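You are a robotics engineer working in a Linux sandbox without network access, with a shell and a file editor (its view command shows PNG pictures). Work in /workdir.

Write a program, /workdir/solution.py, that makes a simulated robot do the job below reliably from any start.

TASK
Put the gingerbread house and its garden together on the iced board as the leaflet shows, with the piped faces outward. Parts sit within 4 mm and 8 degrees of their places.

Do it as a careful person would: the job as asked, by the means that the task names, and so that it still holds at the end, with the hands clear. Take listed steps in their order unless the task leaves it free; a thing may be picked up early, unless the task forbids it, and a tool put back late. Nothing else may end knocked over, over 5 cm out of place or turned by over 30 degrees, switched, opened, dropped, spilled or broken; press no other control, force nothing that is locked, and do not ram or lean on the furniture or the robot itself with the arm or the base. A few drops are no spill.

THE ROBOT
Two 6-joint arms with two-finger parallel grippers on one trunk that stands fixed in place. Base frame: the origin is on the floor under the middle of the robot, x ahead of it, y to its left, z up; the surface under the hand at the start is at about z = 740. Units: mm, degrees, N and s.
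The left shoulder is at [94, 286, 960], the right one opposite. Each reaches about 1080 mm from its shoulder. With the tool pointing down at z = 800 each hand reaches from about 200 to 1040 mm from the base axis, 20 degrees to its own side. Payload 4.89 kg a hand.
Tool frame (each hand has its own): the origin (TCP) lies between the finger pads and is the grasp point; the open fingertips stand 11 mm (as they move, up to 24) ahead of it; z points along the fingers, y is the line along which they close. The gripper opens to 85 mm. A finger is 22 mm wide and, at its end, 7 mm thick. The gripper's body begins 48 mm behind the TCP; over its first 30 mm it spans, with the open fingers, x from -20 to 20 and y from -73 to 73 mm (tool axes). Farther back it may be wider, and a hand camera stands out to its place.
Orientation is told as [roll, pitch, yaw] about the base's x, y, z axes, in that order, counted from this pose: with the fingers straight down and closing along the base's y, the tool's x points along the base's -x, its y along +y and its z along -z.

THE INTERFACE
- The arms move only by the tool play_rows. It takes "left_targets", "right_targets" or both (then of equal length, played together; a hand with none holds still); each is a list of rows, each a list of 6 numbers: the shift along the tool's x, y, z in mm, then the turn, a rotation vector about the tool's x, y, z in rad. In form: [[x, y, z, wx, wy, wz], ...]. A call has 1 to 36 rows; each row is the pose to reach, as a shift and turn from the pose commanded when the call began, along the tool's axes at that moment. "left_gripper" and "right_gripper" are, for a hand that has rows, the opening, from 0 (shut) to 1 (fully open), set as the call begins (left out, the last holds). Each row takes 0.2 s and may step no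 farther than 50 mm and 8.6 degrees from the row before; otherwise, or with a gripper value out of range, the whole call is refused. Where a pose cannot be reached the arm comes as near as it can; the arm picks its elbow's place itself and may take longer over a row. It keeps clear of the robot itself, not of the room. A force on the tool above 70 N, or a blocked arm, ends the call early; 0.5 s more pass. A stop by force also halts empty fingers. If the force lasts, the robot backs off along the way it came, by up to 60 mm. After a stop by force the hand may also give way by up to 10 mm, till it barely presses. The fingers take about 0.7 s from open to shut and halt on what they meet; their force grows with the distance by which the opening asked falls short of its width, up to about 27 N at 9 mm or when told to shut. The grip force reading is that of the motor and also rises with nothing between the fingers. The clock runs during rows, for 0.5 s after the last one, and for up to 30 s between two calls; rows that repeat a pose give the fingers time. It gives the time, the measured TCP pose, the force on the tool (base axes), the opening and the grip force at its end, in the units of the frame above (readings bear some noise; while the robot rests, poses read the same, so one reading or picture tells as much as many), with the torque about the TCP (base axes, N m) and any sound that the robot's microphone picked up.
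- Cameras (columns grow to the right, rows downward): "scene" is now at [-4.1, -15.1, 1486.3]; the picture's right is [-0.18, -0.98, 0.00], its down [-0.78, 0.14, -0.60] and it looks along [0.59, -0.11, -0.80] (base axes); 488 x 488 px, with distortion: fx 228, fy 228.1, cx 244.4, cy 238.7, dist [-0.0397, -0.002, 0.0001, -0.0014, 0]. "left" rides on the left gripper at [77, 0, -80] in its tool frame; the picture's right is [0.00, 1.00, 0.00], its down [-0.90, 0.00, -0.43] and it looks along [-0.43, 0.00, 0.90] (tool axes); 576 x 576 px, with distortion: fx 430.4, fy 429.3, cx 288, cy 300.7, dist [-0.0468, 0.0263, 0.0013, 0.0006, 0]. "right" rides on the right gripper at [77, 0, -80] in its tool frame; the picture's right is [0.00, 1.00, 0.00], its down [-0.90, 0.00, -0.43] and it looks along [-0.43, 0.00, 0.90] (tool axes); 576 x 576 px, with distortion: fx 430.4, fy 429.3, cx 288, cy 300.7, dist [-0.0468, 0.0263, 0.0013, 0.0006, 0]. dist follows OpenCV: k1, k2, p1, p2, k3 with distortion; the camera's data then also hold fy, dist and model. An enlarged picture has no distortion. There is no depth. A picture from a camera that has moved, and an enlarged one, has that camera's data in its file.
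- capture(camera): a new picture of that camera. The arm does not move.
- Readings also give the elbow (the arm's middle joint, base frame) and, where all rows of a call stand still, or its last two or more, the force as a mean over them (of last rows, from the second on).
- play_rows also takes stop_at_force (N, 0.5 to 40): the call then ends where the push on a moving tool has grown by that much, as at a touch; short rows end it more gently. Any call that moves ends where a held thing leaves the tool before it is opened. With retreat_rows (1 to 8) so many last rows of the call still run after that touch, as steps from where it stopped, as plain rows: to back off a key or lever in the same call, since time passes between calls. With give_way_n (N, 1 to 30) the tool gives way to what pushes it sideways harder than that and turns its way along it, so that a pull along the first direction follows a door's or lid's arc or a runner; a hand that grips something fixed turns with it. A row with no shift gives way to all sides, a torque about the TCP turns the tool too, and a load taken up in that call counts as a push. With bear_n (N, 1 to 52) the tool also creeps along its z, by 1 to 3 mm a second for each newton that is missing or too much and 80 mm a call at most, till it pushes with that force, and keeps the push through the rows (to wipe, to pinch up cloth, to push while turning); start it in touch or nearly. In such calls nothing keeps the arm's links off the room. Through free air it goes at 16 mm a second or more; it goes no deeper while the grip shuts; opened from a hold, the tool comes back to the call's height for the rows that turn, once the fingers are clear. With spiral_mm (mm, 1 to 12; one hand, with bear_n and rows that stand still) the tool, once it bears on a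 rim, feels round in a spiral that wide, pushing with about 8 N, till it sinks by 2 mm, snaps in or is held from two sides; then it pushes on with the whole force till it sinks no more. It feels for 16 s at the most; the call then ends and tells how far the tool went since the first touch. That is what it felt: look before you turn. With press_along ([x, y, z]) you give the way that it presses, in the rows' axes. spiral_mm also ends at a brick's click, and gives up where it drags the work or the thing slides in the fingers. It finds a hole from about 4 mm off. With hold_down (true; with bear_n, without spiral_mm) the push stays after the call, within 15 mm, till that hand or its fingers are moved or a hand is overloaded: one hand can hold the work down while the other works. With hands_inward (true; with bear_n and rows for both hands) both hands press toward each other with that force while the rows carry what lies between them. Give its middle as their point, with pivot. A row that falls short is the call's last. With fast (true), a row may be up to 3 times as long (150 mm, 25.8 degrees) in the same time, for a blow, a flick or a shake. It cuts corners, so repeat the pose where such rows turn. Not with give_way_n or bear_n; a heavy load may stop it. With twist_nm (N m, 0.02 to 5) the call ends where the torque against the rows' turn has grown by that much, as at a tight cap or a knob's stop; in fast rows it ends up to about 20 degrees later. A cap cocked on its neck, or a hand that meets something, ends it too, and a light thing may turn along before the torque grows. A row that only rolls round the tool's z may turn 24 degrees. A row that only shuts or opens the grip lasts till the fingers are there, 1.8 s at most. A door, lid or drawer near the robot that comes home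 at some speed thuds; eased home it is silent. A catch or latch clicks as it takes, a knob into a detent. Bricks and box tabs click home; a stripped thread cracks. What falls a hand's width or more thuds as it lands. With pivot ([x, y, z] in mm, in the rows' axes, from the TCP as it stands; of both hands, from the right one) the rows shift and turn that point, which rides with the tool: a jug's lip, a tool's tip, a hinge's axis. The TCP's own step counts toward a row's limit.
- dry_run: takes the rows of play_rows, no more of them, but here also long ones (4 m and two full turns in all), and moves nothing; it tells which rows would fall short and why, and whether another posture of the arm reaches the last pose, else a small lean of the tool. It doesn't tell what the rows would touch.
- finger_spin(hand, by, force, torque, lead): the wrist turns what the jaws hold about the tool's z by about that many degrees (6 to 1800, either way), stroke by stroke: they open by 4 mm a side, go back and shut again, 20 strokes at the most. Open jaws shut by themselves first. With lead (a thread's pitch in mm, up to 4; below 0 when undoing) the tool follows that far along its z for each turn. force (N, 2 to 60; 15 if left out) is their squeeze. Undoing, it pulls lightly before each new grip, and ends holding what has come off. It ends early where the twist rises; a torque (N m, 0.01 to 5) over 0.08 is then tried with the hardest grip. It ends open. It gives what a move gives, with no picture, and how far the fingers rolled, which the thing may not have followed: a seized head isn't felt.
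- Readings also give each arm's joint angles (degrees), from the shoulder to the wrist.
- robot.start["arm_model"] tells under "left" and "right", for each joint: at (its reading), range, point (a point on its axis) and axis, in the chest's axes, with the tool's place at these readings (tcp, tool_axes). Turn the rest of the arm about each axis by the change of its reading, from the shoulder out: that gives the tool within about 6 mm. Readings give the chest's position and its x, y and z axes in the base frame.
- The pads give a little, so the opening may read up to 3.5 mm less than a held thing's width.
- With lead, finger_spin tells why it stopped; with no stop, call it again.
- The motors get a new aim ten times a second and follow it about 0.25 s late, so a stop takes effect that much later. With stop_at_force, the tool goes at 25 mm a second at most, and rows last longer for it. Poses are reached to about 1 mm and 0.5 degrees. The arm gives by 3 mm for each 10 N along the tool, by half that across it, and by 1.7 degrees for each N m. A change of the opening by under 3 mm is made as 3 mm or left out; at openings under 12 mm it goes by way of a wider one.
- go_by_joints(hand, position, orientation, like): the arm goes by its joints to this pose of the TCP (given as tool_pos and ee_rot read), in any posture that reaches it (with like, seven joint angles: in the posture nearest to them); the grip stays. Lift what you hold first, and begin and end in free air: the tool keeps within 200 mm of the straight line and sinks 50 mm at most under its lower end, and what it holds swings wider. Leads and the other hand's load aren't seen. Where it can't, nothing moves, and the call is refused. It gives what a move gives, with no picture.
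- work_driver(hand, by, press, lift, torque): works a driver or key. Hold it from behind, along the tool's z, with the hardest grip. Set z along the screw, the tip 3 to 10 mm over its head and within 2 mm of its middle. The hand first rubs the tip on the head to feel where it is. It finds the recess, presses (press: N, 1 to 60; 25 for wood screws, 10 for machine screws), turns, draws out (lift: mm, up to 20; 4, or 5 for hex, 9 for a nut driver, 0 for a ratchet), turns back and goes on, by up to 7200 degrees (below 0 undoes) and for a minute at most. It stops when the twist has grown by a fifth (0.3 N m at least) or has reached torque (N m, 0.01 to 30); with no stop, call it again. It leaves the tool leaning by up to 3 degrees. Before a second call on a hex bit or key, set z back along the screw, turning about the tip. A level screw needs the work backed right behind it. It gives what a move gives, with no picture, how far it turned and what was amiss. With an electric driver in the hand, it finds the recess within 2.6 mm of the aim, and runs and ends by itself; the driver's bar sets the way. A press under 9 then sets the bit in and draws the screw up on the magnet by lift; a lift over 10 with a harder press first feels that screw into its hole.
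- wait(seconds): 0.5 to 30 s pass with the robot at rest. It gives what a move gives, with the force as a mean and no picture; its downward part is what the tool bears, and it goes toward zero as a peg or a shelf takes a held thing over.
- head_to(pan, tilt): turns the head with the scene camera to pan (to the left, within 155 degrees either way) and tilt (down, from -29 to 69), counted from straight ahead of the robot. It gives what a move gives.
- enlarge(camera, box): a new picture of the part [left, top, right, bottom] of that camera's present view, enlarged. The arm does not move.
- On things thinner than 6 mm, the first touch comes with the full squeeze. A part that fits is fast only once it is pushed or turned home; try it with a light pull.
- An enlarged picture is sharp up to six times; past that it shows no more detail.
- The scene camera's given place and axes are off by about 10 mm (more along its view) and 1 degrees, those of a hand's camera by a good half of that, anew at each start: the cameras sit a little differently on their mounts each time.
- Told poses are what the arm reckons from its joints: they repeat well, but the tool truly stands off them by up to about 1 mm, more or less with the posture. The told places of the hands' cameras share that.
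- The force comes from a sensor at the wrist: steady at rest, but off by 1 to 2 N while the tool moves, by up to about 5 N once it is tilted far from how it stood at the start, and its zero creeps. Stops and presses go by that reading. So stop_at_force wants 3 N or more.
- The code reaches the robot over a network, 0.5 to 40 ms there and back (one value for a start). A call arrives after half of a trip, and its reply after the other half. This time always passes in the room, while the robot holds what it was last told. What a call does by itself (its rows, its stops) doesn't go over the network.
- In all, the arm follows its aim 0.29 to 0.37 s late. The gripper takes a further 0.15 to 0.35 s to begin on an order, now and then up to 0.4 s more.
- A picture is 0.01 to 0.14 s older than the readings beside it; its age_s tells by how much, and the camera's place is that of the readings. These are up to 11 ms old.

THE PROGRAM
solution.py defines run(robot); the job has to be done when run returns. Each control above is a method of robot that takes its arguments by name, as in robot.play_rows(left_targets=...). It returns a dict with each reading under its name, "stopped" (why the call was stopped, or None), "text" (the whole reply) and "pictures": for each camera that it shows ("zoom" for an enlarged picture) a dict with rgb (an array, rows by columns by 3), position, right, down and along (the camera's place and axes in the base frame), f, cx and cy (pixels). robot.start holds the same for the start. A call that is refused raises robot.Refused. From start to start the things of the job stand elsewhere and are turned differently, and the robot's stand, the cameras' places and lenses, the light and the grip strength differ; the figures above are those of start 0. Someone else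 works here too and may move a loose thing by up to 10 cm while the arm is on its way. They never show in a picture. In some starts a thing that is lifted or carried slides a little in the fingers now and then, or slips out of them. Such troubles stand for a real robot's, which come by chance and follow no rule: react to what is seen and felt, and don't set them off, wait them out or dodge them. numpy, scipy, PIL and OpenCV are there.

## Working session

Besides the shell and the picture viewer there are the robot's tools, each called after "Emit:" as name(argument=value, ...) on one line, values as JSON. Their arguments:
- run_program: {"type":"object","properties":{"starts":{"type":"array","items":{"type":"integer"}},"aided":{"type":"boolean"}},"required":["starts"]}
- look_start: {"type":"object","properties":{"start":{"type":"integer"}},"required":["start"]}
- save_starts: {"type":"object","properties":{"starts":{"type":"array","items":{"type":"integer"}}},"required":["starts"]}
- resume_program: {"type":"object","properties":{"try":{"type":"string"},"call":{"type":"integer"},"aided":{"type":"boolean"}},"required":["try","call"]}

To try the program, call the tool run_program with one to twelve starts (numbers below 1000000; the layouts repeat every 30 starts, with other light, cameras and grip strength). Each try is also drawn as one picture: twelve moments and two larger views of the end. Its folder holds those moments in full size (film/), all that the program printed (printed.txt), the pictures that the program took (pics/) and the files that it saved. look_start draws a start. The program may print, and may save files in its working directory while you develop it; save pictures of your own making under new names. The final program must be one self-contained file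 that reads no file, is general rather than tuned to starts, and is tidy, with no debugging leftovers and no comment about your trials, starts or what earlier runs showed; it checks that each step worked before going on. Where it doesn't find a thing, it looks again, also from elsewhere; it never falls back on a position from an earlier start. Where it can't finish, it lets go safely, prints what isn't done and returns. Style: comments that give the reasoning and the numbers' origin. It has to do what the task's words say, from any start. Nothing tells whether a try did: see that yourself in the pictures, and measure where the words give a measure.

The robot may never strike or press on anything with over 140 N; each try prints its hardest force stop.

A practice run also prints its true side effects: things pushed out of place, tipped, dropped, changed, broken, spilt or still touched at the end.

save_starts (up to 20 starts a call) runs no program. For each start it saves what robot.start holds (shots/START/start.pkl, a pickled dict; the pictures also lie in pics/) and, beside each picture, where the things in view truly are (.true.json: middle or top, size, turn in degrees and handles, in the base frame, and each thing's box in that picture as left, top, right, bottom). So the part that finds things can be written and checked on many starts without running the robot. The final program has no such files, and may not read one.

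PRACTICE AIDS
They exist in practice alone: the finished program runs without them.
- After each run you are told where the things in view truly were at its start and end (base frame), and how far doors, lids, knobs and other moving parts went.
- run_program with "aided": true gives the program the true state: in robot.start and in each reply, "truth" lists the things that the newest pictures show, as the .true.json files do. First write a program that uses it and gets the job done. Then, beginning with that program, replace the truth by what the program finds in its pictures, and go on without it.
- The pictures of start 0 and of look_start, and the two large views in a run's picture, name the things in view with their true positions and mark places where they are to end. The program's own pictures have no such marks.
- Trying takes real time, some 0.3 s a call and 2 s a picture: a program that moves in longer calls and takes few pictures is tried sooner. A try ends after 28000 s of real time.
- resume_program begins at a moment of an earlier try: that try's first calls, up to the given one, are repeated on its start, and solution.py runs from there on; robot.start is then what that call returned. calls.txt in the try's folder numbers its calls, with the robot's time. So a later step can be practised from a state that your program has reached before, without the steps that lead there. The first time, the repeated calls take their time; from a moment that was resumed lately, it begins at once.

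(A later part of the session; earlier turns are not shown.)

View /workdir/pics/m0.png

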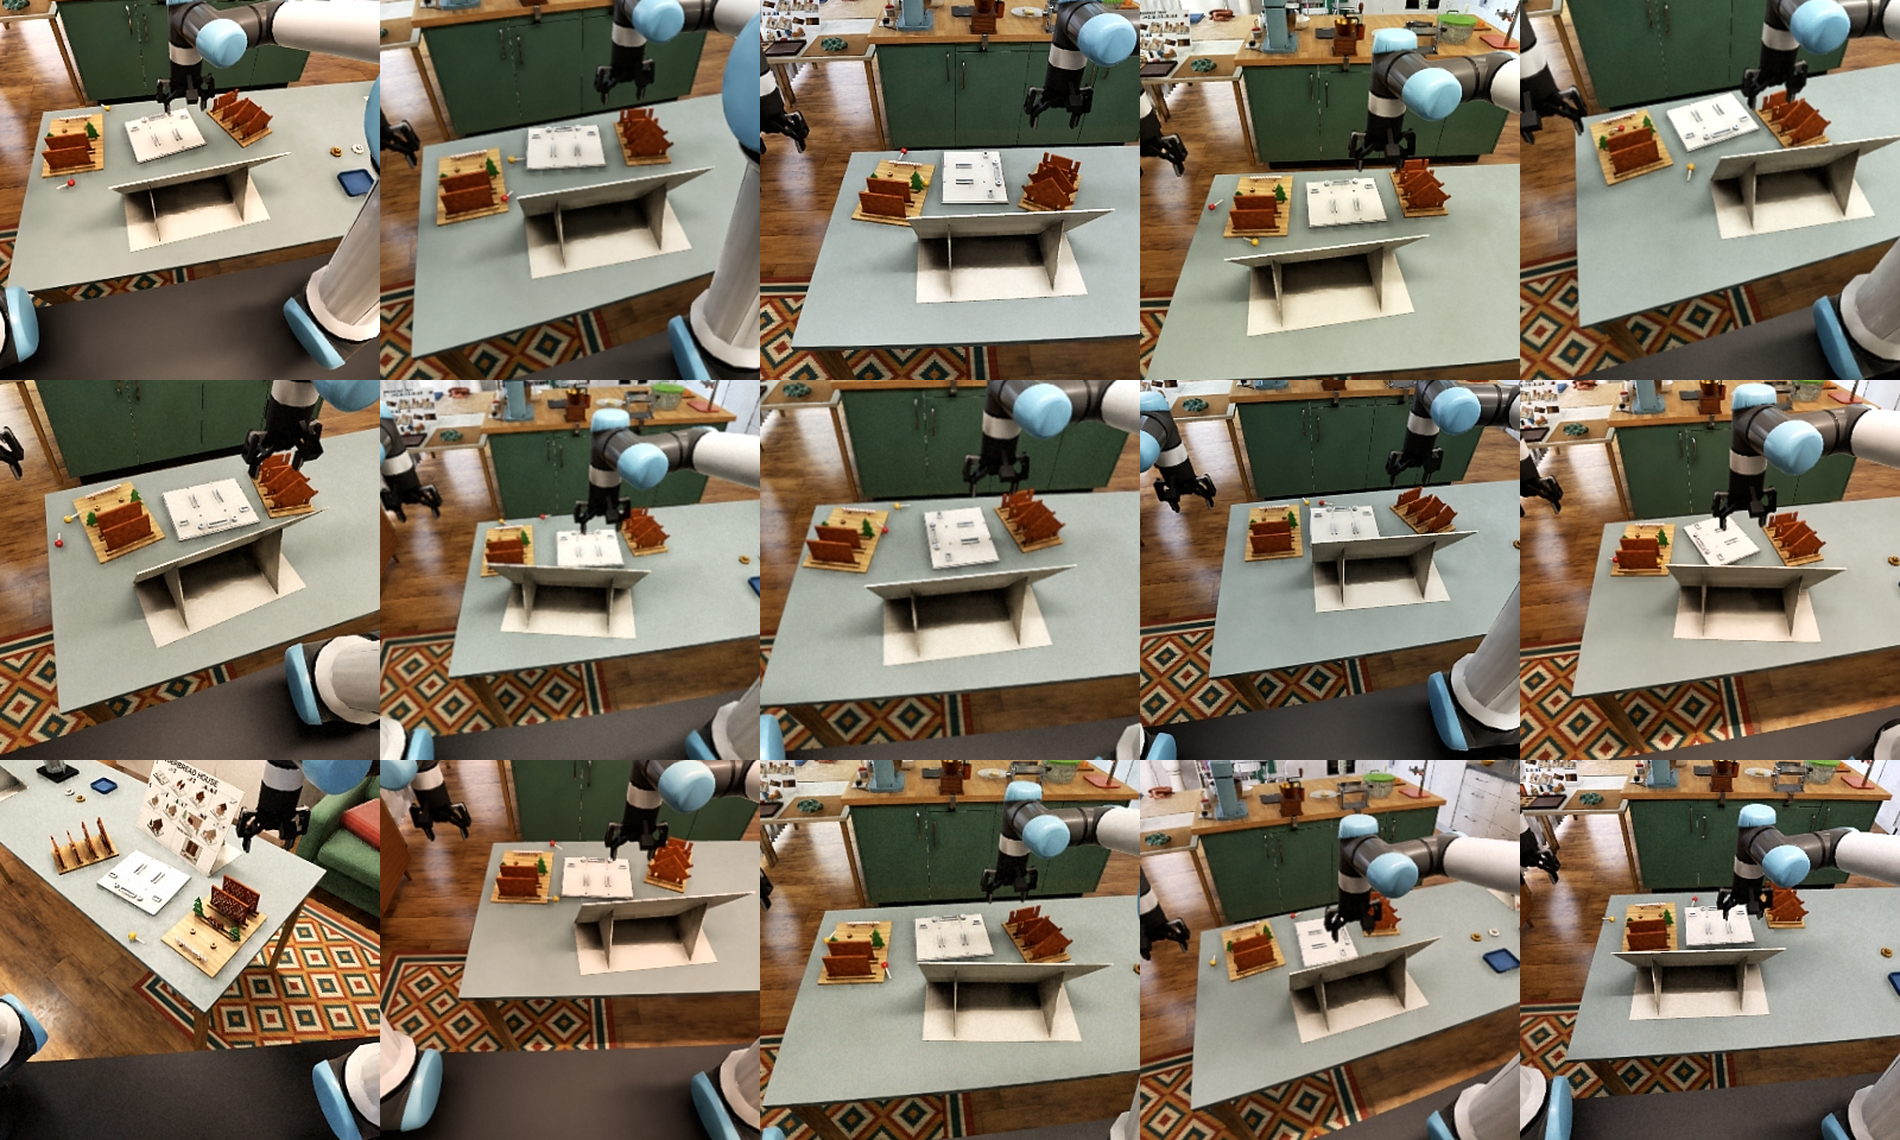

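View /workdir/pics/m1.png

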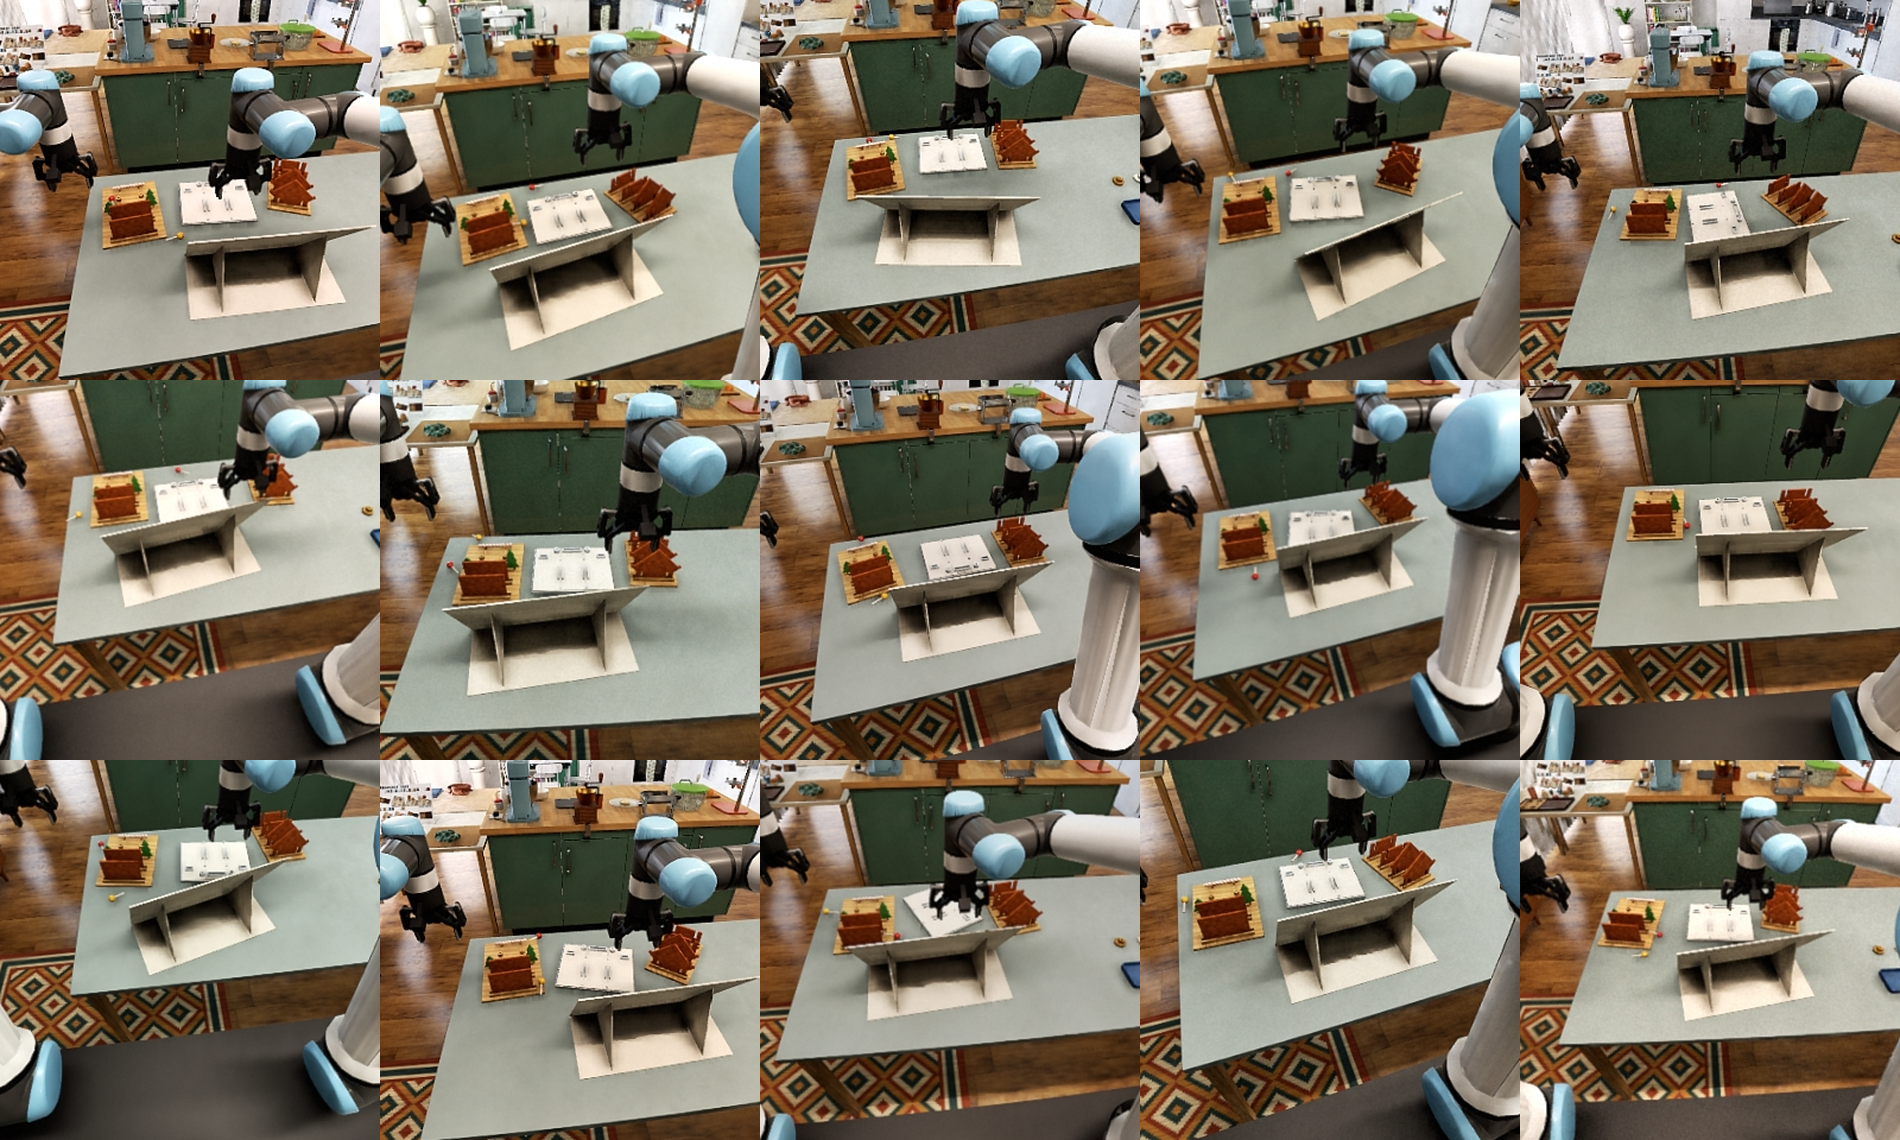

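```bash
cd /workdir; cat > lib0.py <<'E'
import numpy as np, cv2, pickle
from scipy.spatial.transform import Rotation as Rot
R0=np.diag([-1.,1,-1])
def rpy2R(r): return Rot.from_euler('xyz',r,degrees=True).as_matrix()@R0
def R2rpy(R): return Rot.from_matrix(R@R0).as_euler('xyz',degrees=True)
class Arm:
    def __init__(s,robot,h):
        s.r=robot;s.h=h;s.upd(robot.start)
    def upd(s,d):
        s.d=d;s.p=np.array(d[s.h+'_tool_pos'],float);s.R=rpy2R(d[s.h+'_ee_rot'])
    def move(s,p,R=None,grip=None,step=40,**k):
        p=np.array(p,float); R=s.R if R is None else R
        dp=s.R.T@(p-s.p); w=Rot.from_matrix(s.R.T@R).as_rotvec()
        n=max(1,int(np.ceil(max(np.linalg.norm(dp)/step,np.degrees(np.linalg.norm(w))/8))))
        rows=[list(dp*i/n)+list(w*i/n) for i in range(1,n+1)]
        a={s.h+'_targets':rows}
        if grip is not None:a[s.h+'_gripper']=grip
        d=s.r.play_rows(**a,**k);s.upd(d)
        print(s.h,'move',p.round(1),R2rpy(R).round(1),'->',s.p,d[s.h+'_ee_rot'],d['stopped'],d[s.h+'_joint angles'],list(d.get('pictures',{})))
        return d
def look_R(along,up=(0,0,1)):
    a=np.array(along,float);a/=np.linalg.norm(a)
    r=np.cross(a,up);r/=np.linalg.norm(r);dn=np.cross(a,r)
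    C=np.array([[0,1,0],[-.9018,0,-.4323],[-.4323,0,.9018]])
    return np.array([r,dn,a]).T@C
E
cat lib0.py > solution.py; cat >> solution.py <<'E'
def run(robot):
    T={t['name']:t for t in robot.start['truth']}
    print(robot.start['truth'][:2])
    b=T['leaflet']['box']; print(b)
    d=robot.enlarge(camera='scene',box=b); print(d['text'])
    print({k:v for k,v in d['pictures']['zoom'].items() if k!='rgb'},d['pictures']['zoom']['rgb'].shape)
    l,t,r,bt=b
    for x0,x1 in((l,(l+r)//2+8),((l+r)//2-8,r)):
        for y0,y1 in((t,(t+bt)//2+8),((t+bt)//2-8,bt)):
            robot.enlarge(camera='scene',box=[x0,y0,x1,y1])
    print([m for m in dir(robot) if not m.startswith('_')])
E
```

```text
(no output)
```

Emit:
run_program(starts=[10], aided=true)

```text
start 10: the program crashed; ended at 0 s after 0 calls; force stops 0; side effects: none; picture: runs/004_start10/film.png
truly, at the start (base frame, mm): iced cake board middle [755.0, 112.0, 755.0], turned -129.0 degrees; gingerbread wall middle [893.0, 430.0, 785.0], turned -157.0 degrees; door gable middle [940.0, 319.0, 812.0], turned -157.0 degrees; gingerbread roof middle [576.0, -156.0, 797.0], turned -135.0 degrees; gingerbread wall middle [916.0, 374.0, 785.0], turned -157.0 degrees; window gable middle [963.0, 264.0, 812.0], turned -157.0 degrees; gingerbread roof middle [618.0, -198.0, 797.0], turned -135.0 degrees; tall tree biscuit middle [583.0, -64.0, 794.0], turned -135.0 degrees; short tree biscuit middle [484.0, -163.0, 780.0], turned -135.0 degrees; gingerbread fence middle [533.0, -113.0, 768.0], turned -135.0 degrees; red lollipop middle [631.0, -238.0, 752.0], turned 75.0 degrees; yellow lollipop middle [509.0, 126.0, 748.0], turned 144.0 degrees; candy stick middle [452.0, -32.0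, 765.0], turned -135.0 degrees; biscuit rack middle [533.0, -113.0, 752.0], turned -135.0 degrees
truly, at the end (base frame, mm): iced cake board middle [755.0, 112.0, 755.0], turned -129.0 degrees; gingerbread wall middle [893.0, 430.0, 785.0], turned -157.0 degrees; door gable middle [940.0, 319.0, 812.0], turned -157.0 degrees; gingerbread roof middle [576.0, -156.0, 797.0], turned -135.0 degrees; gingerbread wall middle [916.0, 374.0, 785.0], turned -157.0 degrees; window gable middle [963.0, 264.0, 812.0], turned -157.0 degrees; gingerbread roof middle [618.0, -198.0, 797.0], turned -135.0 degrees; tall tree biscuit middle [583.0, -64.0, 794.0], turned -135.0 degrees; short tree biscuit middle [484.0, -163.0, 780.0], turned -135.0 degrees; gingerbread fence middle [533.0, -113.0, 768.0], turned -135.0 degrees; red lollipop middle [631.0, -238.0, 752.0], turned 75.0 degrees; yellow lollipop middle [509.0, 126.0, 748.0], turned 144.0 degrees; candy stick middle [452.0, -32.0, 765.0], turned -135.0 degrees; biscuit rack middle [533.0, -113.0, 752.0], turned -135.0 degrees
[{'name': 'iced cake board', 'centre': [755.0, 112.0, 755.0], 'size': [260.0, 210.0, 30.0], 'yaw': -129.0, 'tilt': 0, 'foot_top_z': [740.0, 770.0]}, {'name': 'gingerbread wall', 'centre': [893.0, 430.0, 785.0], 'size': [120.0, 7.0, 70.0], 'yaw': -157.0, 'tilt': 0, 'foot_top_z': [750.0, 820.0]}]
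Traceback (most recent call last):
  File "solution.py", line 29, in run
    b=T['leaflet']['box']; print(b)
      ~^^^^^^^^^^^
KeyError: 'leaflet'
```

```bash
cd /workdir; cat lib0.py > solution.py; cat >> solution.py <<'E'
def run(robot):
    d=robot.enlarge(camera='scene',box=[185,85,305,205]); print(d['text'][:600])
    print({k:v for k,v in d['pictures']['zoom'].items() if k!='rgb'},d['pictures']['zoom']['rgb'].shape)
    L=Arm(robot,'left');A=Arm(robot,'right')
    A.move([800,0,1100],rpy2R([0,0,-45]))
    d=A.move([760,110,1000],rpy2R([0,0,-45])@Rot.from_rotvec([0,np.radians(-35),0]).as_matrix())
    print(d['text'])
    d=robot.capture(camera='right')
    print(d['pictures']['right']['along'])
E
```

```text
(no output)
```

Emit:
run_program(starts=[10])

```text
start 10: the program ran to its end; ended at 4 s after 4 calls; force stops 0; side effects: none; picture: runs/005_start10/film.png
truly, at the start (base frame, mm): iced cake board middle [755.0, 112.0, 755.0], turned -129.0 degrees; gingerbread wall middle [893.0, 430.0, 785.0], turned -157.0 degrees; door gable middle [940.0, 319.0, 812.0], turned -157.0 degrees; gingerbread roof middle [576.0, -156.0, 797.0], turned -135.0 degrees; gingerbread wall middle [916.0, 374.0, 785.0], turned -157.0 degrees; window gable middle [963.0, 264.0, 812.0], turned -157.0 degrees; gingerbread roof middle [618.0, -198.0, 797.0], turned -135.0 degrees; tall tree biscuit middle [583.0, -64.0, 794.0], turned -135.0 degrees; short tree biscuit middle [484.0, -163.0, 780.0], turned -135.0 degrees; gingerbread fence middle [533.0, -113.0, 768.0], turned -135.0 degrees; red lollipop middle [631.0, -238.0, 752.0], turned 75.0 degrees; yellow lollipop middle [509.0, 126.0, 748.0], turned 144.0 degrees; candy stick middle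 [452.0, -32.0, 765.0], turned -135.0 degrees; biscuit rack middle [533.0, -113.0, 752.0], turned -135.0 degrees
truly, at the end (base frame, mm): iced cake board middle [755.0, 112.0, 755.0], turned -129.0 degrees; gingerbread wall middle [893.0, 430.0, 785.0], turned -157.0 degrees; door gable middle [940.0, 319.0, 812.0], turned -157.0 degrees; gingerbread wall middle [916.0, 374.0, 785.0], turned -157.0 degrees; window gable middle [963.0, 264.0, 812.0], turned -157.0 degrees; gingerbread roof middle [618.0, -198.0, 797.0], turned -135.0 degrees; yellow lollipop middle [509.0, 126.0, 748.0], turned 144.0 degrees; candy stick middle [452.0, -32.0, 765.0], turned -135.0 degrees; leaflet middle [980.0, -53.0, 873.0], turned -141.0 degrees; biscuit rack middle [928.0, 347.0, 751.0], turned -157.0 degrees; biscuit rack middle [533.0, -113.0, 752.0], turned -135.0 degrees
3.97 times; it has an f, cx and cy of its own
{'position': array([  -3.3,   -5.7, 1485.8]), 'right': array([-0.068 , -0.9977,  0.    ]), 'down': array([-0.7993,  0.0545, -0.5985]), 'along': array([ 0.5971, -0.0407, -0.8011]), 'f': 1004.7, 'cx': 240.5, 'cy': 621.8, 'age_s': 0.021} (488, 488, 3)
right move [ 800.    0. 1100.] [  0.   0. -45.] -> [ 787.2   -9.2 1097.7] [0.4, 0.0, -43.0] None [20.2, 60.1, 0.0, 4.6, 65.0, 89.8, 63.2] []
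right move [ 760.  110. 1000.] [  0. -35. -45.] -> [ 760.3  108.7 1000.3] [-0.1, -35.0, -45.0] None [37.3, 60.0, 0.0, 27.6, 92.9, 124.6, 80.7] []
t: 4.3
left_tool_pos: [405.9, 589.5, 1002.7]
left_ee_rot: [0.0, 0.0, 0.0]
left_ft_force: [1.1, -0.8, 0.4]
left_torque: [0.12, 0.16, 0.0]
left_gripper_width: 85.2
left_grip_force: 0.0
left_joint angles: [-46.4, -15.0, 0.0, 123.7, 108.8, 90.0, -46.4]
left_elbow: [-11.1, 335.9, 1371.0]
right_tool_pos: [760.3, 108.7, 1000.3]
right_ee_rot: [-0.1, -35.0, -45.0]
right_ft_force: [2.7, -1.0, 0.3]
right_torque: [0.07, 0.29, -0.08]
right_gripper_width: 85.2
right_grip_force: 0.0
right_joint angles: [37.3, 60.0, 0.0, 27.6, 92.9, 124.6, 80.7]
right_elbow: [347.8, -192.1, 1173.0]
right joints allow a turn about the tool's z of: [90.0, -250.0]
chest position: [-0.1, 0.0, 960.0]
chest axes: [[1.0, 0.0001, 0.0], [-0.0001, 1.0, 0.0001], [0.0, -0.0001, 1.0]]
head pan, tilt: [-3.9, 53.2]
[ 0.6156 -0.6149 -0.4928]
```

```bash
cd /workdir; ls -R runs/005_start10; cat runs/005_start10/calls.txt | cut -c1-200
```

```text
runs/005_start10:
calls.txt
film
film.png
pics
printed.txt
solution.py

runs/005_start10/film:
00_0s.png
01_0s.png
02_0s.png
03_0s.png
04_0s.png
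05_0s.png
06_4s.png
07_4s.png
08_4s.png
09_4s.png
10_4s.png
11_4s.png

runs/005_start10/pics:
000_left.json
000_left.png
000_right.json
000_right.png
000_scene.json
000_scene.png
001_zoom.json
001_zoom.png
004_right.json
004_right.png
1 0.1 s enlarge
2 2.7 s play_rows
3 4.3 s play_rows
4 4.3 s capture
```

View /workdir/runs/005_start10/film.png

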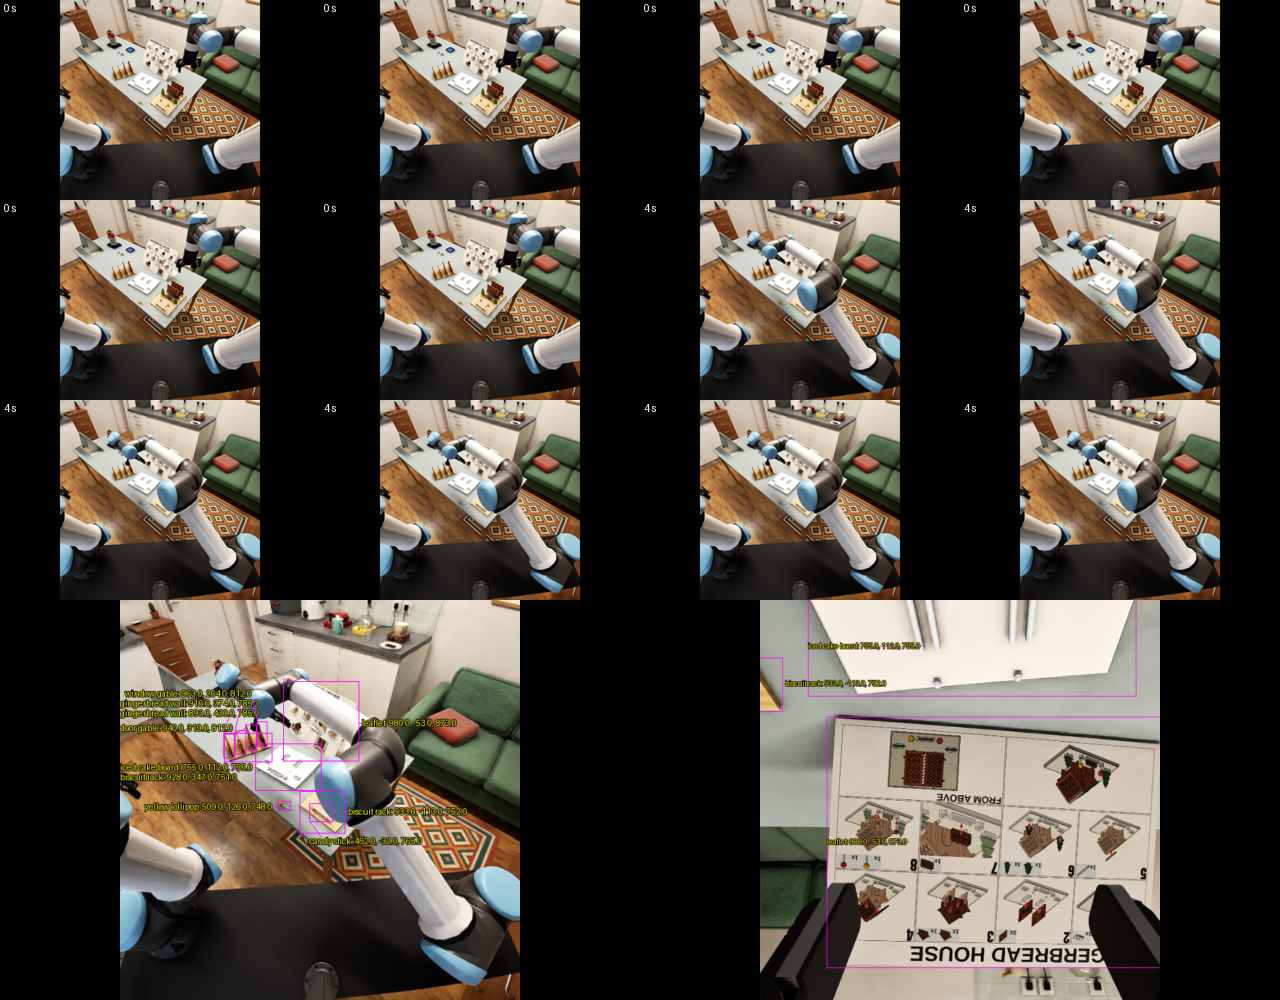

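```bash
cd /workdir; cat lib0.py > solution.py; cat >> solution.py <<'E'
def run(robot):
    L=Arm(robot,'left');A=Arm(robot,'right')
    A.move([700,0,1050],rpy2R([0,0,-45]))
    d=A.move([770,110,1010],rpy2R([0,0,-51])@Rot.from_rotvec([0,np.radians(-45),0]).as_matrix())
    d=robot.capture(camera='right')
    P=d['pictures']['right']
    c=np.array([980,-53,873.]);u=np.array([np.cos(np.radians(39)),np.sin(np.radians(39)),0])
    for y in (60,200,330):
        for x in (60,210,360):
            robot.enlarge(camera='right',box=[x,y,x+170,y+170])
E
```

```text
(no output)
```

Emit:
run_program(starts=[10])

```text
start 10: the program ran to its end; ended at 4 s after 12 calls; force stops 0; side effects: none; picture: runs/006_start10/film.png
truly, at the start (base frame, mm): iced cake board middle [755.0, 112.0, 755.0], turned -129.0 degrees; gingerbread wall middle [893.0, 430.0, 785.0], turned -157.0 degrees; door gable middle [940.0, 319.0, 812.0], turned -157.0 degrees; gingerbread roof middle [576.0, -156.0, 797.0], turned -135.0 degrees; gingerbread wall middle [916.0, 374.0, 785.0], turned -157.0 degrees; window gable middle [963.0, 264.0, 812.0], turned -157.0 degrees; gingerbread roof middle [618.0, -198.0, 797.0], turned -135.0 degrees; tall tree biscuit middle [583.0, -64.0, 794.0], turned -135.0 degrees; short tree biscuit middle [484.0, -163.0, 780.0], turned -135.0 degrees; gingerbread fence middle [533.0, -113.0, 768.0], turned -135.0 degrees; red lollipop middle [631.0, -238.0, 752.0], turned 75.0 degrees; yellow lollipop middle [509.0, 126.0, 748.0], turned 144.0 degrees; candy stick middle [452.0, -32.0, 765.0], turned -135.0 degrees; biscuit rack middle [533.0, -113.0, 752.0], turned -135.0 degrees
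truly, at the end (base frame, mm): iced cake board middle [755.0, 112.0, 755.0], turned -129.0 degrees; gingerbread wall middle [893.0, 430.0, 785.0], turned -157.0 degrees; door gable middle [940.0, 319.0, 812.0], turned -157.0 degrees; gingerbread wall middle [916.0, 374.0, 785.0], turned -157.0 degrees; window gable middle [963.0, 264.0, 812.0], turned -157.0 degrees; yellow lollipop middle [509.0, 126.0, 748.0], turned 144.0 degrees; leaflet middle [980.0, -53.0, 873.0], turned -141.0 degrees; biscuit rack middle [928.0, 347.0, 751.0], turned -157.0 degrees; biscuit rack middle [533.0, -113.0, 752.0], turned -135.0 degrees
right move [ 700.    0. 1050.] [  0.   0. -45.] -> [7.0010e+02 2.0000e-01 1.0497e+03] [0.0, 0.1, -45.0] None [23.2, 38.0, 0.0, 52.5, 90.5, 89.9, 68.1] []
right move [ 770.  110. 1010.] [  0. -45. -51.] -> [ 769.8  109.5 1010.2] [0.1, -45.0, -51.2] None [39.1, 71.0, 0.0, 6.8, 77.7, 135.0, 90.3] []
```

```bash
cd /workdir; python3 -c "
from PIL import Image
import glob
f=sorted(glob.glob('runs/006_start10/pics/*zoom.png'))
W=Image.new('RGB',(576*3,576*3))
for i,x in enumerate(f): W.paste(Image.open(x),(i%3*576,i//3*576))
W.rotate(180).save('pics/leaf.png')
"
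```

```text
(no output)
```

View /workdir/pics/leaf.png

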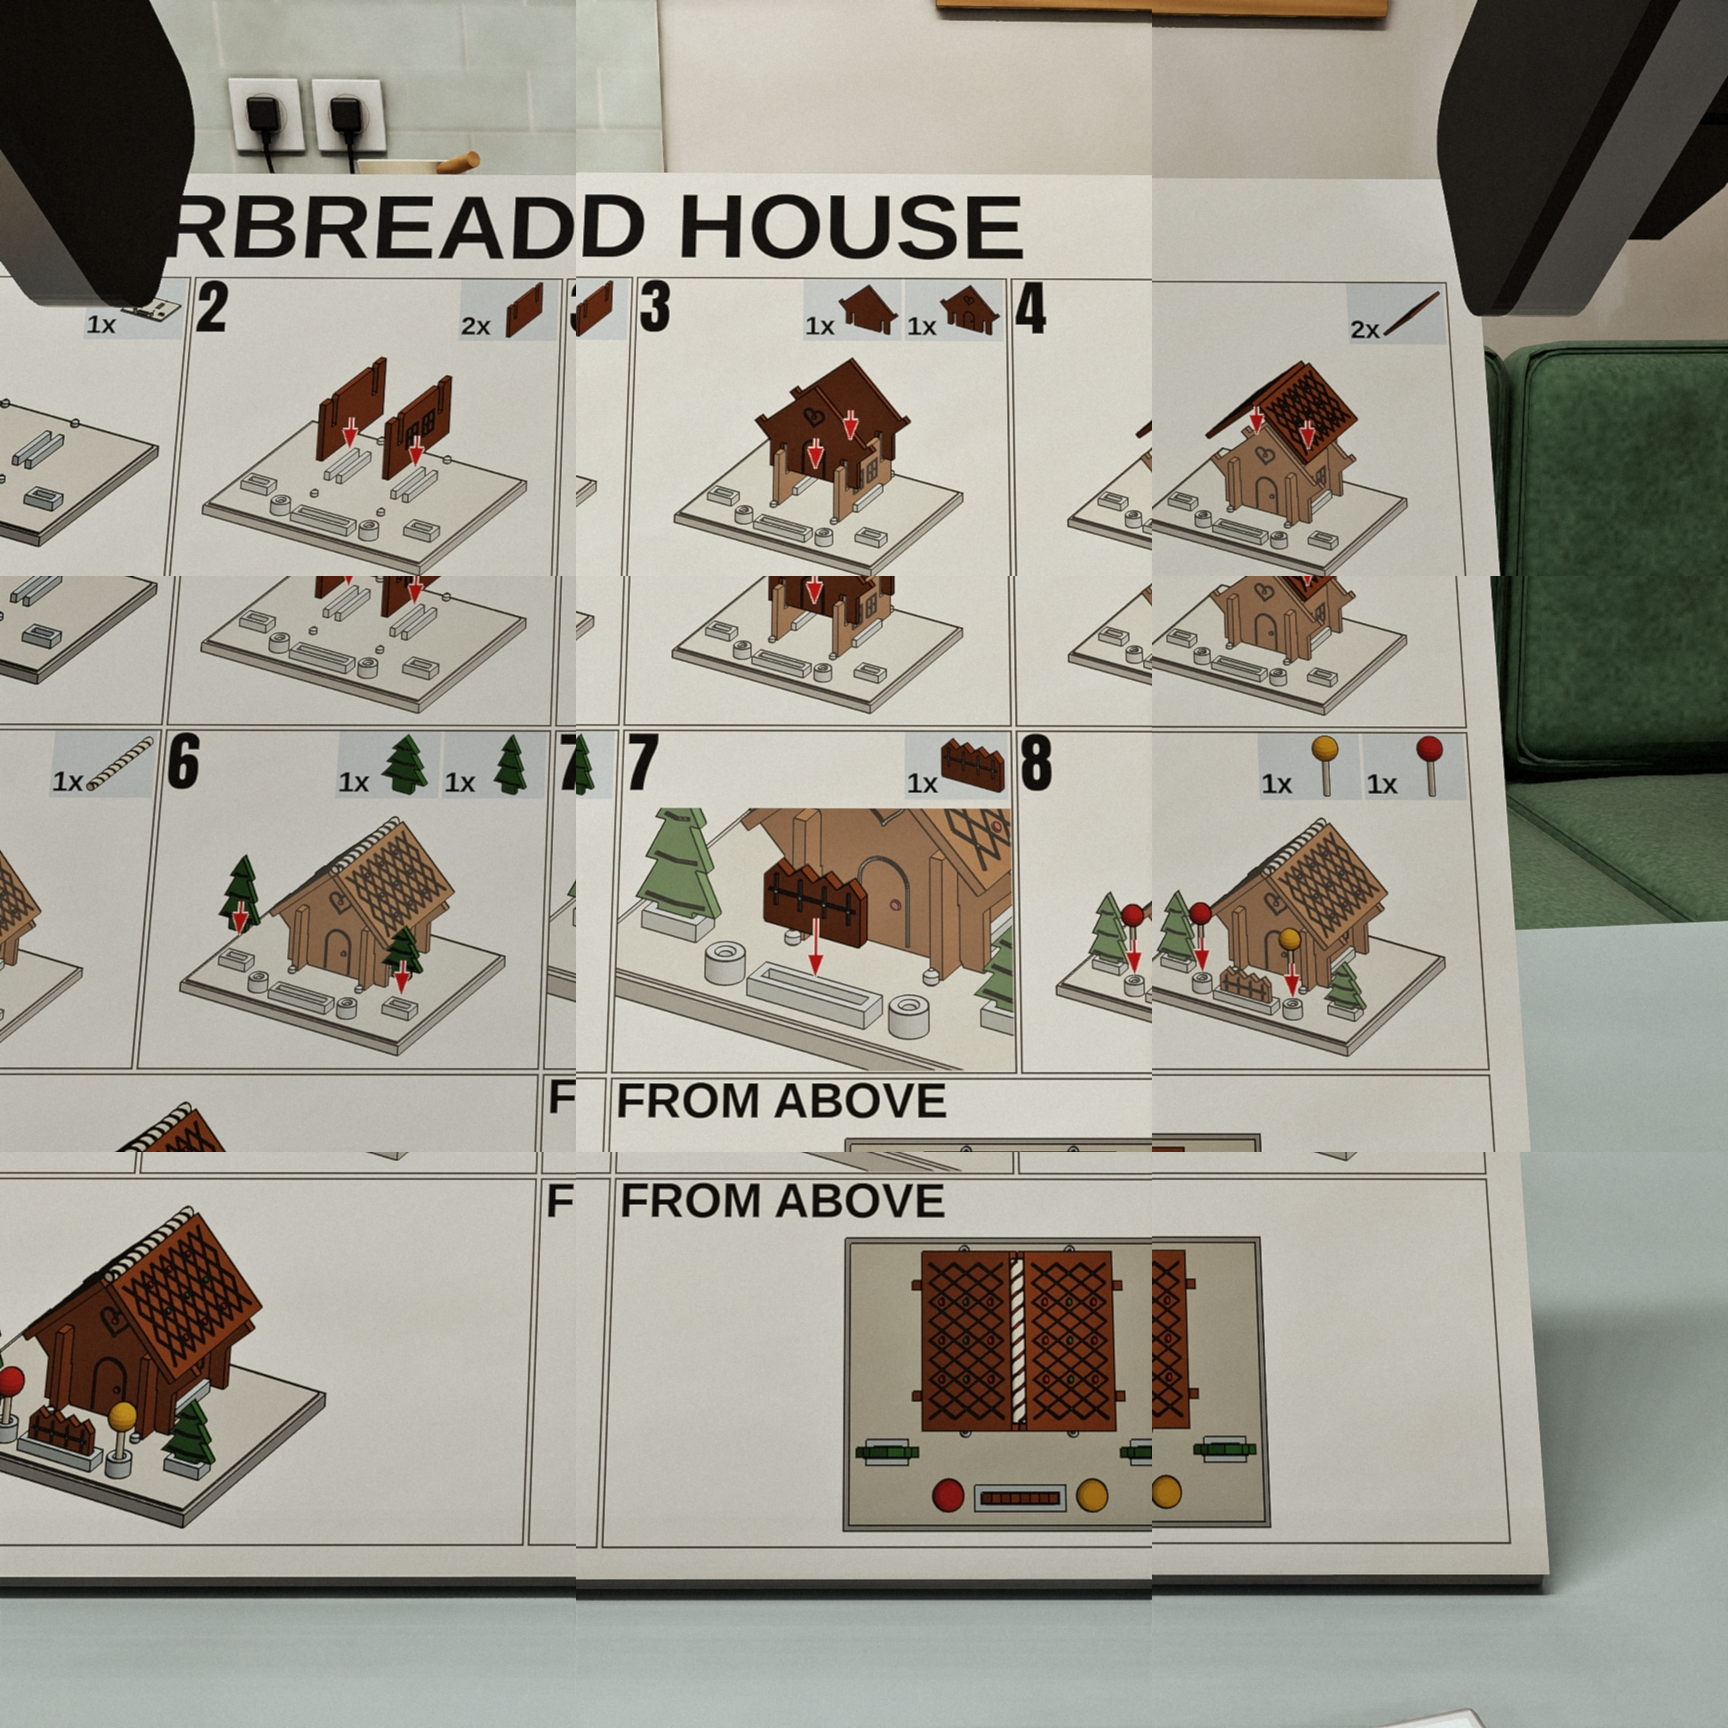

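```bash
cd /workdir; cat >> lib0.py <<'E'
Z=np.array([0,0,1.])
def unit(v): v=np.asarray(v,float); return v/np.linalg.norm(v)
def ik(h,p,R):
    s=1 if h=='right' else -1
    B=np.array([60,-420*s,960.]); W=p-242*R[:,2]-B
    r=np.hypot(W[0],W[1]); phi=np.arctan2(W[1],W[0])-np.arcsin(134*s/r)
    e=np.array([np.cos(phi),np.sin(phi),0]);n=np.array([-e[1],e[0],0])
    u=unit(np.cross(R[:,2],n))
    w1=W-100*u; a,b=w1@e,w1[2]; D=np.hypot(a,b)
    c=(D*D-425**2-392**2)/(2*425*392)
    if abs(c)>1: return None
    q4=np.arccos(c); q2=np.arctan2(a,b)-np.arctan2(392*np.sin(q4),425+392*np.cos(q4))
    al=np.arctan2(-u[2],u@e)
    q6=np.arccos(s*R[:,2]@n)
    v=np.cross(R[:,2],u)
    q7=np.arctan2(-R[:,0]@v,-R[:,0]@u)
    return np.degrees([s*phi,q2,0,q4,q2+q4-al,q6,s*q7])
CT=np.array([[0,1,0],[-.9018,0,-.4323],[-.4323,0,.9018]])
def view(target,dist,az,el):
    """camera looks at target, heading az (deg), el below the horizontal (90=straight down); fingers on the far side"""
    az,el=np.radians([az,el]); h=np.array([np.cos(az),np.sin(az),0])
    a=h*np.cos(el)-Z*np.sin(el); dn=h*np.sin(el)+Z*np.cos(el); r=np.cross(dn,a)
    R=np.array([r,dn,a]).T@CT
    return np.array(target)-a*dist-R@np.array([77,0,-80.]),R
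E
python3 -c "
from lib0 import *
np.set_printoptions(suppress=True,precision=1)
print(ik('right',np.array([760.3, 108.7, 1000.3]),rpy2R([-0.1, -35.0, -45.0])),[37.3, 60.0, 0.0, 27.6, 92.9, 124.6, 80.7])
print(ik('left',np.array([405.9, 589.5, 1002.7]),rpy2R([0,0,0])),[-46.4, -15.0, 0.0, 123.7, 108.8, 90.0, -46.4])
print(ik('left',np.array([460.3, 383.2, 1046.8]),rpy2R([.2,-.1,-.1])),[-14.1, -14.2, 0.0, 116.5, 102.5, 90.2, -14.3])
for h,t,L in [('right',[709,-69,750],[(300,11,90),(300,11,64),(280,100,64),(280,-80,64),(280,150,64),(250,-60,45),(250,100,45)]),('right',[732,-367,790],[(300,24,64),(300,24,40),(300,170,45),(300,-130,45),(300,114,50),(300,-66,50)]),('left',[719,255,780],[(330,0,80),(300,0,45),(330,150,45),(330,-150,45),(300,90,50),(300,-90,50)])]:
  for v in L:
    p,R=view(t,*v);print(h,v,p,R2rpy(R),ik(h,p,R))
"

```

```text
[ 37.3  60.    0.   27.5  92.8 124.7  80.7] [37.3, 60.0, 0.0, 27.6, 92.9, 124.6, 80.7]
[-46.5 -15.    0.  123.7 108.7  90.  -46.5] [-46.4, -15.0, 0.0, 123.7, 108.8, 90.0, -46.4]
[-14.1 -14.2   0.  116.5 102.4  90.2 -14.2] [-14.1, -14.2, 0.0, 116.5, 102.5, 90.2, -14.3]
right (300, 11, 90) [743.2 -62.3 944.6] [ 0.  25.6 11. ] [16.8 64.9  0.  15.5 54.9 87.5  5.3]
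right (300, 11, 64) [656.  -79.3 940.2] [ 0.  -0.4 11. ] [ 18.5  29.5   0.   82.8 112.7  90.1   7.5]
right (280, 100, 64) [ 716.8 -113.5  922.2] [  0.   -0.4 100. ] [ 14.2  35.5   0.   75.8 111.3  89.6 -85.8]
right (280, -80, 64) [701.2 -24.5 922.2] [  0.   -0.4 -80. ] [ 21.5  39.4   0.   69.  108.3  90.4 101.5]
right (280, 150, 64) [748.1 -91.6 922.2] [  0.   -0.4 150. ] [  15.3   40.8    0.    66.6  107.1   89.7 -134.7]
right (250, -60, 45) [670.2  -1.8 876.9] [  0.  -19.4 -60. ] [ 30.3  42.1   0.   73.6 115.6 109.4  90.3]
right (250, 100, 45) [ 722.5 -145.4  876.9] [  0.  -19.4 100. ] [  5.1  36.2   0.   83.6 118.1  70.7 -95.1]
right (300, 24, 64) [ 682.7 -389.   980.2] [ 0.  -0.4 24. ] [ -9.6  19.4   0.   91.5 111.1  89.8 -33.6]
right (300, 24, 40) [ 616.3 -418.5  941.8] [ -0.  -24.4  24. ] [-21.5   6.7   0.  122.9 147.3  72.9 -42.8]
right (300, 170, 45) [ 843.2 -386.6  952.2] [  0.  -19.4 170. ] [  -7.6   60.     0.    24.1   64.6   89.2 -177.8]
right (300, -130, 45) [ 804.6 -280.5  952.2] [   0.   -19.4 -130. ] [  4.8  49.4   0.   45.4  80.8 103.6 136.5]
right (300, 114, 50) [ 772.  -456.9  961.5] [ -0.  -14.4 114. ] [ -17.5   36.     0.    67.4   93.8   79.3 -132.4]
right (300, -66, 50) [ 692.  -277.1  961.5] [  0.  -14.4 -66. ] [  5.9  23.3   0.   91.1 119.  103.7  71.4]
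left (330, 0, 80) [ 714.3  255.  1007.2] [ 0.  15.6  0. ] [ 2.5 34.4  0.  62.  80.8 89.3  2.4]
left (300, 0, 45) [606.1 255.  942.2] [  0.  -19.4   0. ] [  3.8   9.8   0.  118.2 147.4  91.3   3.6]
left (330, 150, 45) [835.2 187.9 963.4] [  0.  -19.4 150. ] None
left (330, -150, 45) [835.2 322.1 963.4] [   0.   -19.4 -150. ] [  -5.2   55.3    0.    31.8   69.3   82.  -156.4]
left (300, 90, 50) [719.  156.6 951.5] [  0.  -14.4  90. ] [ 15.6  35.5   0.   71.3 102.8 103.8 106.1]
left (300, -90, 50) [719.  353.4 951.5] [  0.  -14.4 -90. ] [ -11.2   25.7    0.    87.2  110.    75.9 -101.5]
```

```bash
cd /workdir; cat >> lib0.py <<'E'
np.set_printoptions(suppress=True,precision=2,linewidth=160)
def fk(h,q):
    s=1 if h=='right' else -1
    q=np.radians(q); phi=s*q[0]
    e=np.array([np.cos(phi),np.sin(phi),0]);n=np.array([-e[1],e[0],0])
    al=q[1]+q[3]-q[4]; u=e*np.cos(al)-Z*np.sin(al); dn=-Z*np.cos(al)-e*np.sin(al)
    z=s*n*np.cos(q[5])+dn*np.sin(q[5]); v=np.cross(z,u)
    x=-(u*np.cos(s*q[6])+v*np.sin(s*q[6]))
    p=np.array([60,-420*s,960.])+134*s*n+425*(e*np.sin(q[1])+Z*np.cos(q[1]))+392*(e*np.sin(q[1]+q[3])+Z*np.cos(q[1]+q[3]))+100*u+242*z
    return p,np.array([x,np.cross(z,x),z]).T
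def jmove(A,p,R,grip=None):
    q0=ik(A.h,A.p,A.R);q1=ik(A.h,np.array(p,float),R)
    n=int(np.ceil(max(np.abs(q1-q0)[:5].max()/5,np.abs(q1-q0).max()/6,np.linalg.norm(p-A.p)/30,1)))
    for k in range(0,n,30):
        rows=[]
        for i in range(k+1,min(n,k+30)+1):
            pp,RR=fk(A.h,q0+(q1-q0)*i/n)
            rows.append(list(A.R.T@(pp-A.p))+list(Rot.from_matrix(A.R.T@RR).as_rotvec()))
        a={A.h+'_targets':rows+[rows[-1]]}
        if grip is not None:a[A.h+'_gripper']=grip
        d=A.r.play_rows(**a);A.upd(d)
        if d['stopped']:print('STOP',d['stopped'])
    return d
E
cat lib0.py > solution.py; cat >> solution.py <<'E'
def run(robot):
    Ar={h:Arm(robot,h) for h in('left','right')}
    out=[]
    def snap(h,tag,box=None):
        d=robot.capture(camera=h) if box is None else robot.enlarge(camera=h,box=box)
        P=list(d['pictures'].values())[0]; P=dict(P);P.update(tag=tag,hand=h,p=Ar[h].p,R=Ar[h].R,zoom=box is not None,q=Ar[h].d[h+'_joint angles'])
        out.append(P)
    for h,t,L in [('right',[709,-69,750],[(300,11,90),(300,11,64),(280,100,64),(280,-80,64),(280,150,64),(250,100,45),(250,-60,45)]),('right',[732,-367,790],[(300,24,64),(300,24,40),(300,150,45),(300,114,50),(300,-66,50),(300,-130,45)]),('left',[719,255,780],[(330,0,80),(300,0,45),(300,90,50),(300,-90,50),(330,-150,45)])]:
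        for v in L:
            p,R=view(t,*v); jmove(Ar[h],p,R); print(v,Ar[h].p-p)
            snap(h,(t,v))
            for b in ([60,90,300,330],[276,90,516,330],[60,280,300,520],[276,280,516,520]): snap(h,(t,v),b)
    pickle.dump(out,open('views.pkl','wb'))
E
python3 -c "
from lib0 import *
for h in('left','right'):
  p,R=view([709,-69,750],250,-60,45);q=ik(h,p,R);print(fk(h,q)[0]-p,abs(fk(h,q)[1]-R).max())"
```

```text
[-0.    0.    0.02] 6.250037386190677e-05
[0.   0.   0.02] 6.706631202557656e-05
```

Emit:
run_program(starts=[0])

```text
start 0: the program ran to its end; ended at 89 s after 113 calls; force stops 0; side effects: none; picture: runs/007_start0/film.png
truly, at the start (base frame, mm): iced cake board middle [709.0, -69.0, 755.0], turned 101.0 degrees; gingerbread wall middle [814.0, -331.0, 785.0], turned 114.0 degrees; door gable middle [704.0, -379.0, 812.0], turned 114.0 degrees; gingerbread roof middle [659.0, 254.0, 797.0], turned 91.0 degrees; gingerbread wall middle [759.0, -355.0, 785.0], turned 114.0 degrees; window gable middle [649.0, -403.0, 812.0], turned 114.0 degrees; gingerbread roof middle [599.0, 253.0, 797.0], turned 91.0 degrees; tall tree biscuit middle [721.0, 185.0, 794.0], turned 91.0 degrees; short tree biscuit middle [718.0, 325.0, 780.0], turned 91.0 degrees; red lollipop middle [533.0, 270.0, 748.0], turned 9.0 degrees; yellow lollipop middle [899.0, 149.0, 748.0], turned -58.0 degrees; candy stick middle [834.0, 257.0, 765.0], turned 91.0 degrees; leaflet middle [392.0, -126.0, 873.0], turned 94.0 degrees; biscuit rack middle [732.0, -367.0, 751.0], turned 114.0 degrees; biscuit rack middle [719.0, 255.0, 752.0], turned 91.0 degrees
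truly, at the end (base frame, mm): iced cake board middle [709.0, -69.0, 755.0], turned 101.0 degrees; gingerbread wall middle [814.0, -331.0, 785.0], turned 114.0 degrees; door gable middle [704.0, -379.0, 812.0], turned 114.0 degrees; gingerbread roof middle [659.0, 254.0, 797.0], turned 91.0 degrees; gingerbread wall middle [759.0, -355.0, 785.0], turned 114.0 degrees; window gable middle [649.0, -403.0, 812.0], turned 114.0 degrees; gingerbread roof middle [599.0, 253.0, 797.0], turned 91.0 degrees; tall tree biscuit middle [721.0, 185.0, 794.0], turned 91.0 degrees; short tree biscuit middle [718.0, 325.0, 780.0], turned 91.0 degrees; gingerbread fence middle [719.0, 255.0, 768.0], turned 91.0 degrees; red lollipop middle [533.0, 270.0, 748.0], turned 9.0 degrees; yellow lollipop middle [899.0, 149.0, 748.0], turned -58.0 degrees; candy stick middle [834.0, 257.0, 765.0], turned 91.0 degrees; biscuit rack middle [732.0, -367.0, 751.0], turned 114.0 degrees; biscuit rack middle [719.0, 255.0, 752.0], turned 91.0 degrees
(300, 11, 90) [-0.01  0.15  0.13]
(300, 11, 64) [-0.03 -0.5   0.44]
(280, 100, 64) [ 0.25  0.01 -1.08]
(280, -80, 64) [-0.55  0.39  0.12]
(280, 150, 64) [-0.04 -0.   -0.18]
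(250, 100, 45) [-0.47  0.1   0.63]
(250, -60, 45) [-0.51 -0.39 -0.07]
(300, 24, 64) [-2.6  -0.05  0.04]
(300, 24, 40) [ 0.6  -0.49 -0.37]
(300, 150, 45) [ 0.1  -0.03 -0.13]
(300, 114, 50) [-0.11  0.26 -0.35]
(300, -66, 50) [-0.39 -0.16  0.35]
(300, -130, 45) [ 0.41  0.09 -0.13]
(330, 0, 80) [-0.03  0.1  -0.81]
(300, 0, 45) [-0.66 -0.3   1.67]
(300, 90, 50) [ 0.5   0.17 -0.55]
(300, -90, 50) [ 0.3   0.13 -0.15]
(330, -150, 45) [-0.88 -0.47  0.16]
```

```bash
cd /workdir; ls runs/*start0/ | head
```

```text
calls.txt
film
film.png
pics
printed.txt
solution.py
views.pkl
```

```bash
cd /workdir; cat > mont.py <<'E'
import numpy as np, cv2
def mont(ims,cols,path,size=None,labels=None):
    size=size or ims[0].shape[1]
    rows=(len(ims)+cols-1)//cols; W=np.zeros((rows*size,cols*size,3),np.uint8)
    for i,im in enumerate(ims):
        if im.ndim==2: im=np.dstack([im]*3)
        k=size/max(im.shape[:2]); im=cv2.resize(np.ascontiguousarray(im),None,fx=k,fy=k,interpolation=cv2.INTER_AREA if k<1 else cv2.INTER_CUBIC)[:size,:size].copy()
        cv2.putText(im,str(labels[i] if labels else i),(4,16),0,.5,(0,255,255),1)
        W[i//cols*size:i//cols*size+im.shape[0],i%cols*size:i%cols*size+im.shape[1]]=im
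    cv2.imwrite(path,W[...,::-1])
E
python3 -c "
import pickle;from mont import *
V=pickle.load(open('runs/007_start0/views.pkl','rb'))
mont([v['rgb'] for v in V if not v['zoom']],6,'pics/a.png',320)
"
```

```text
(no output)
```

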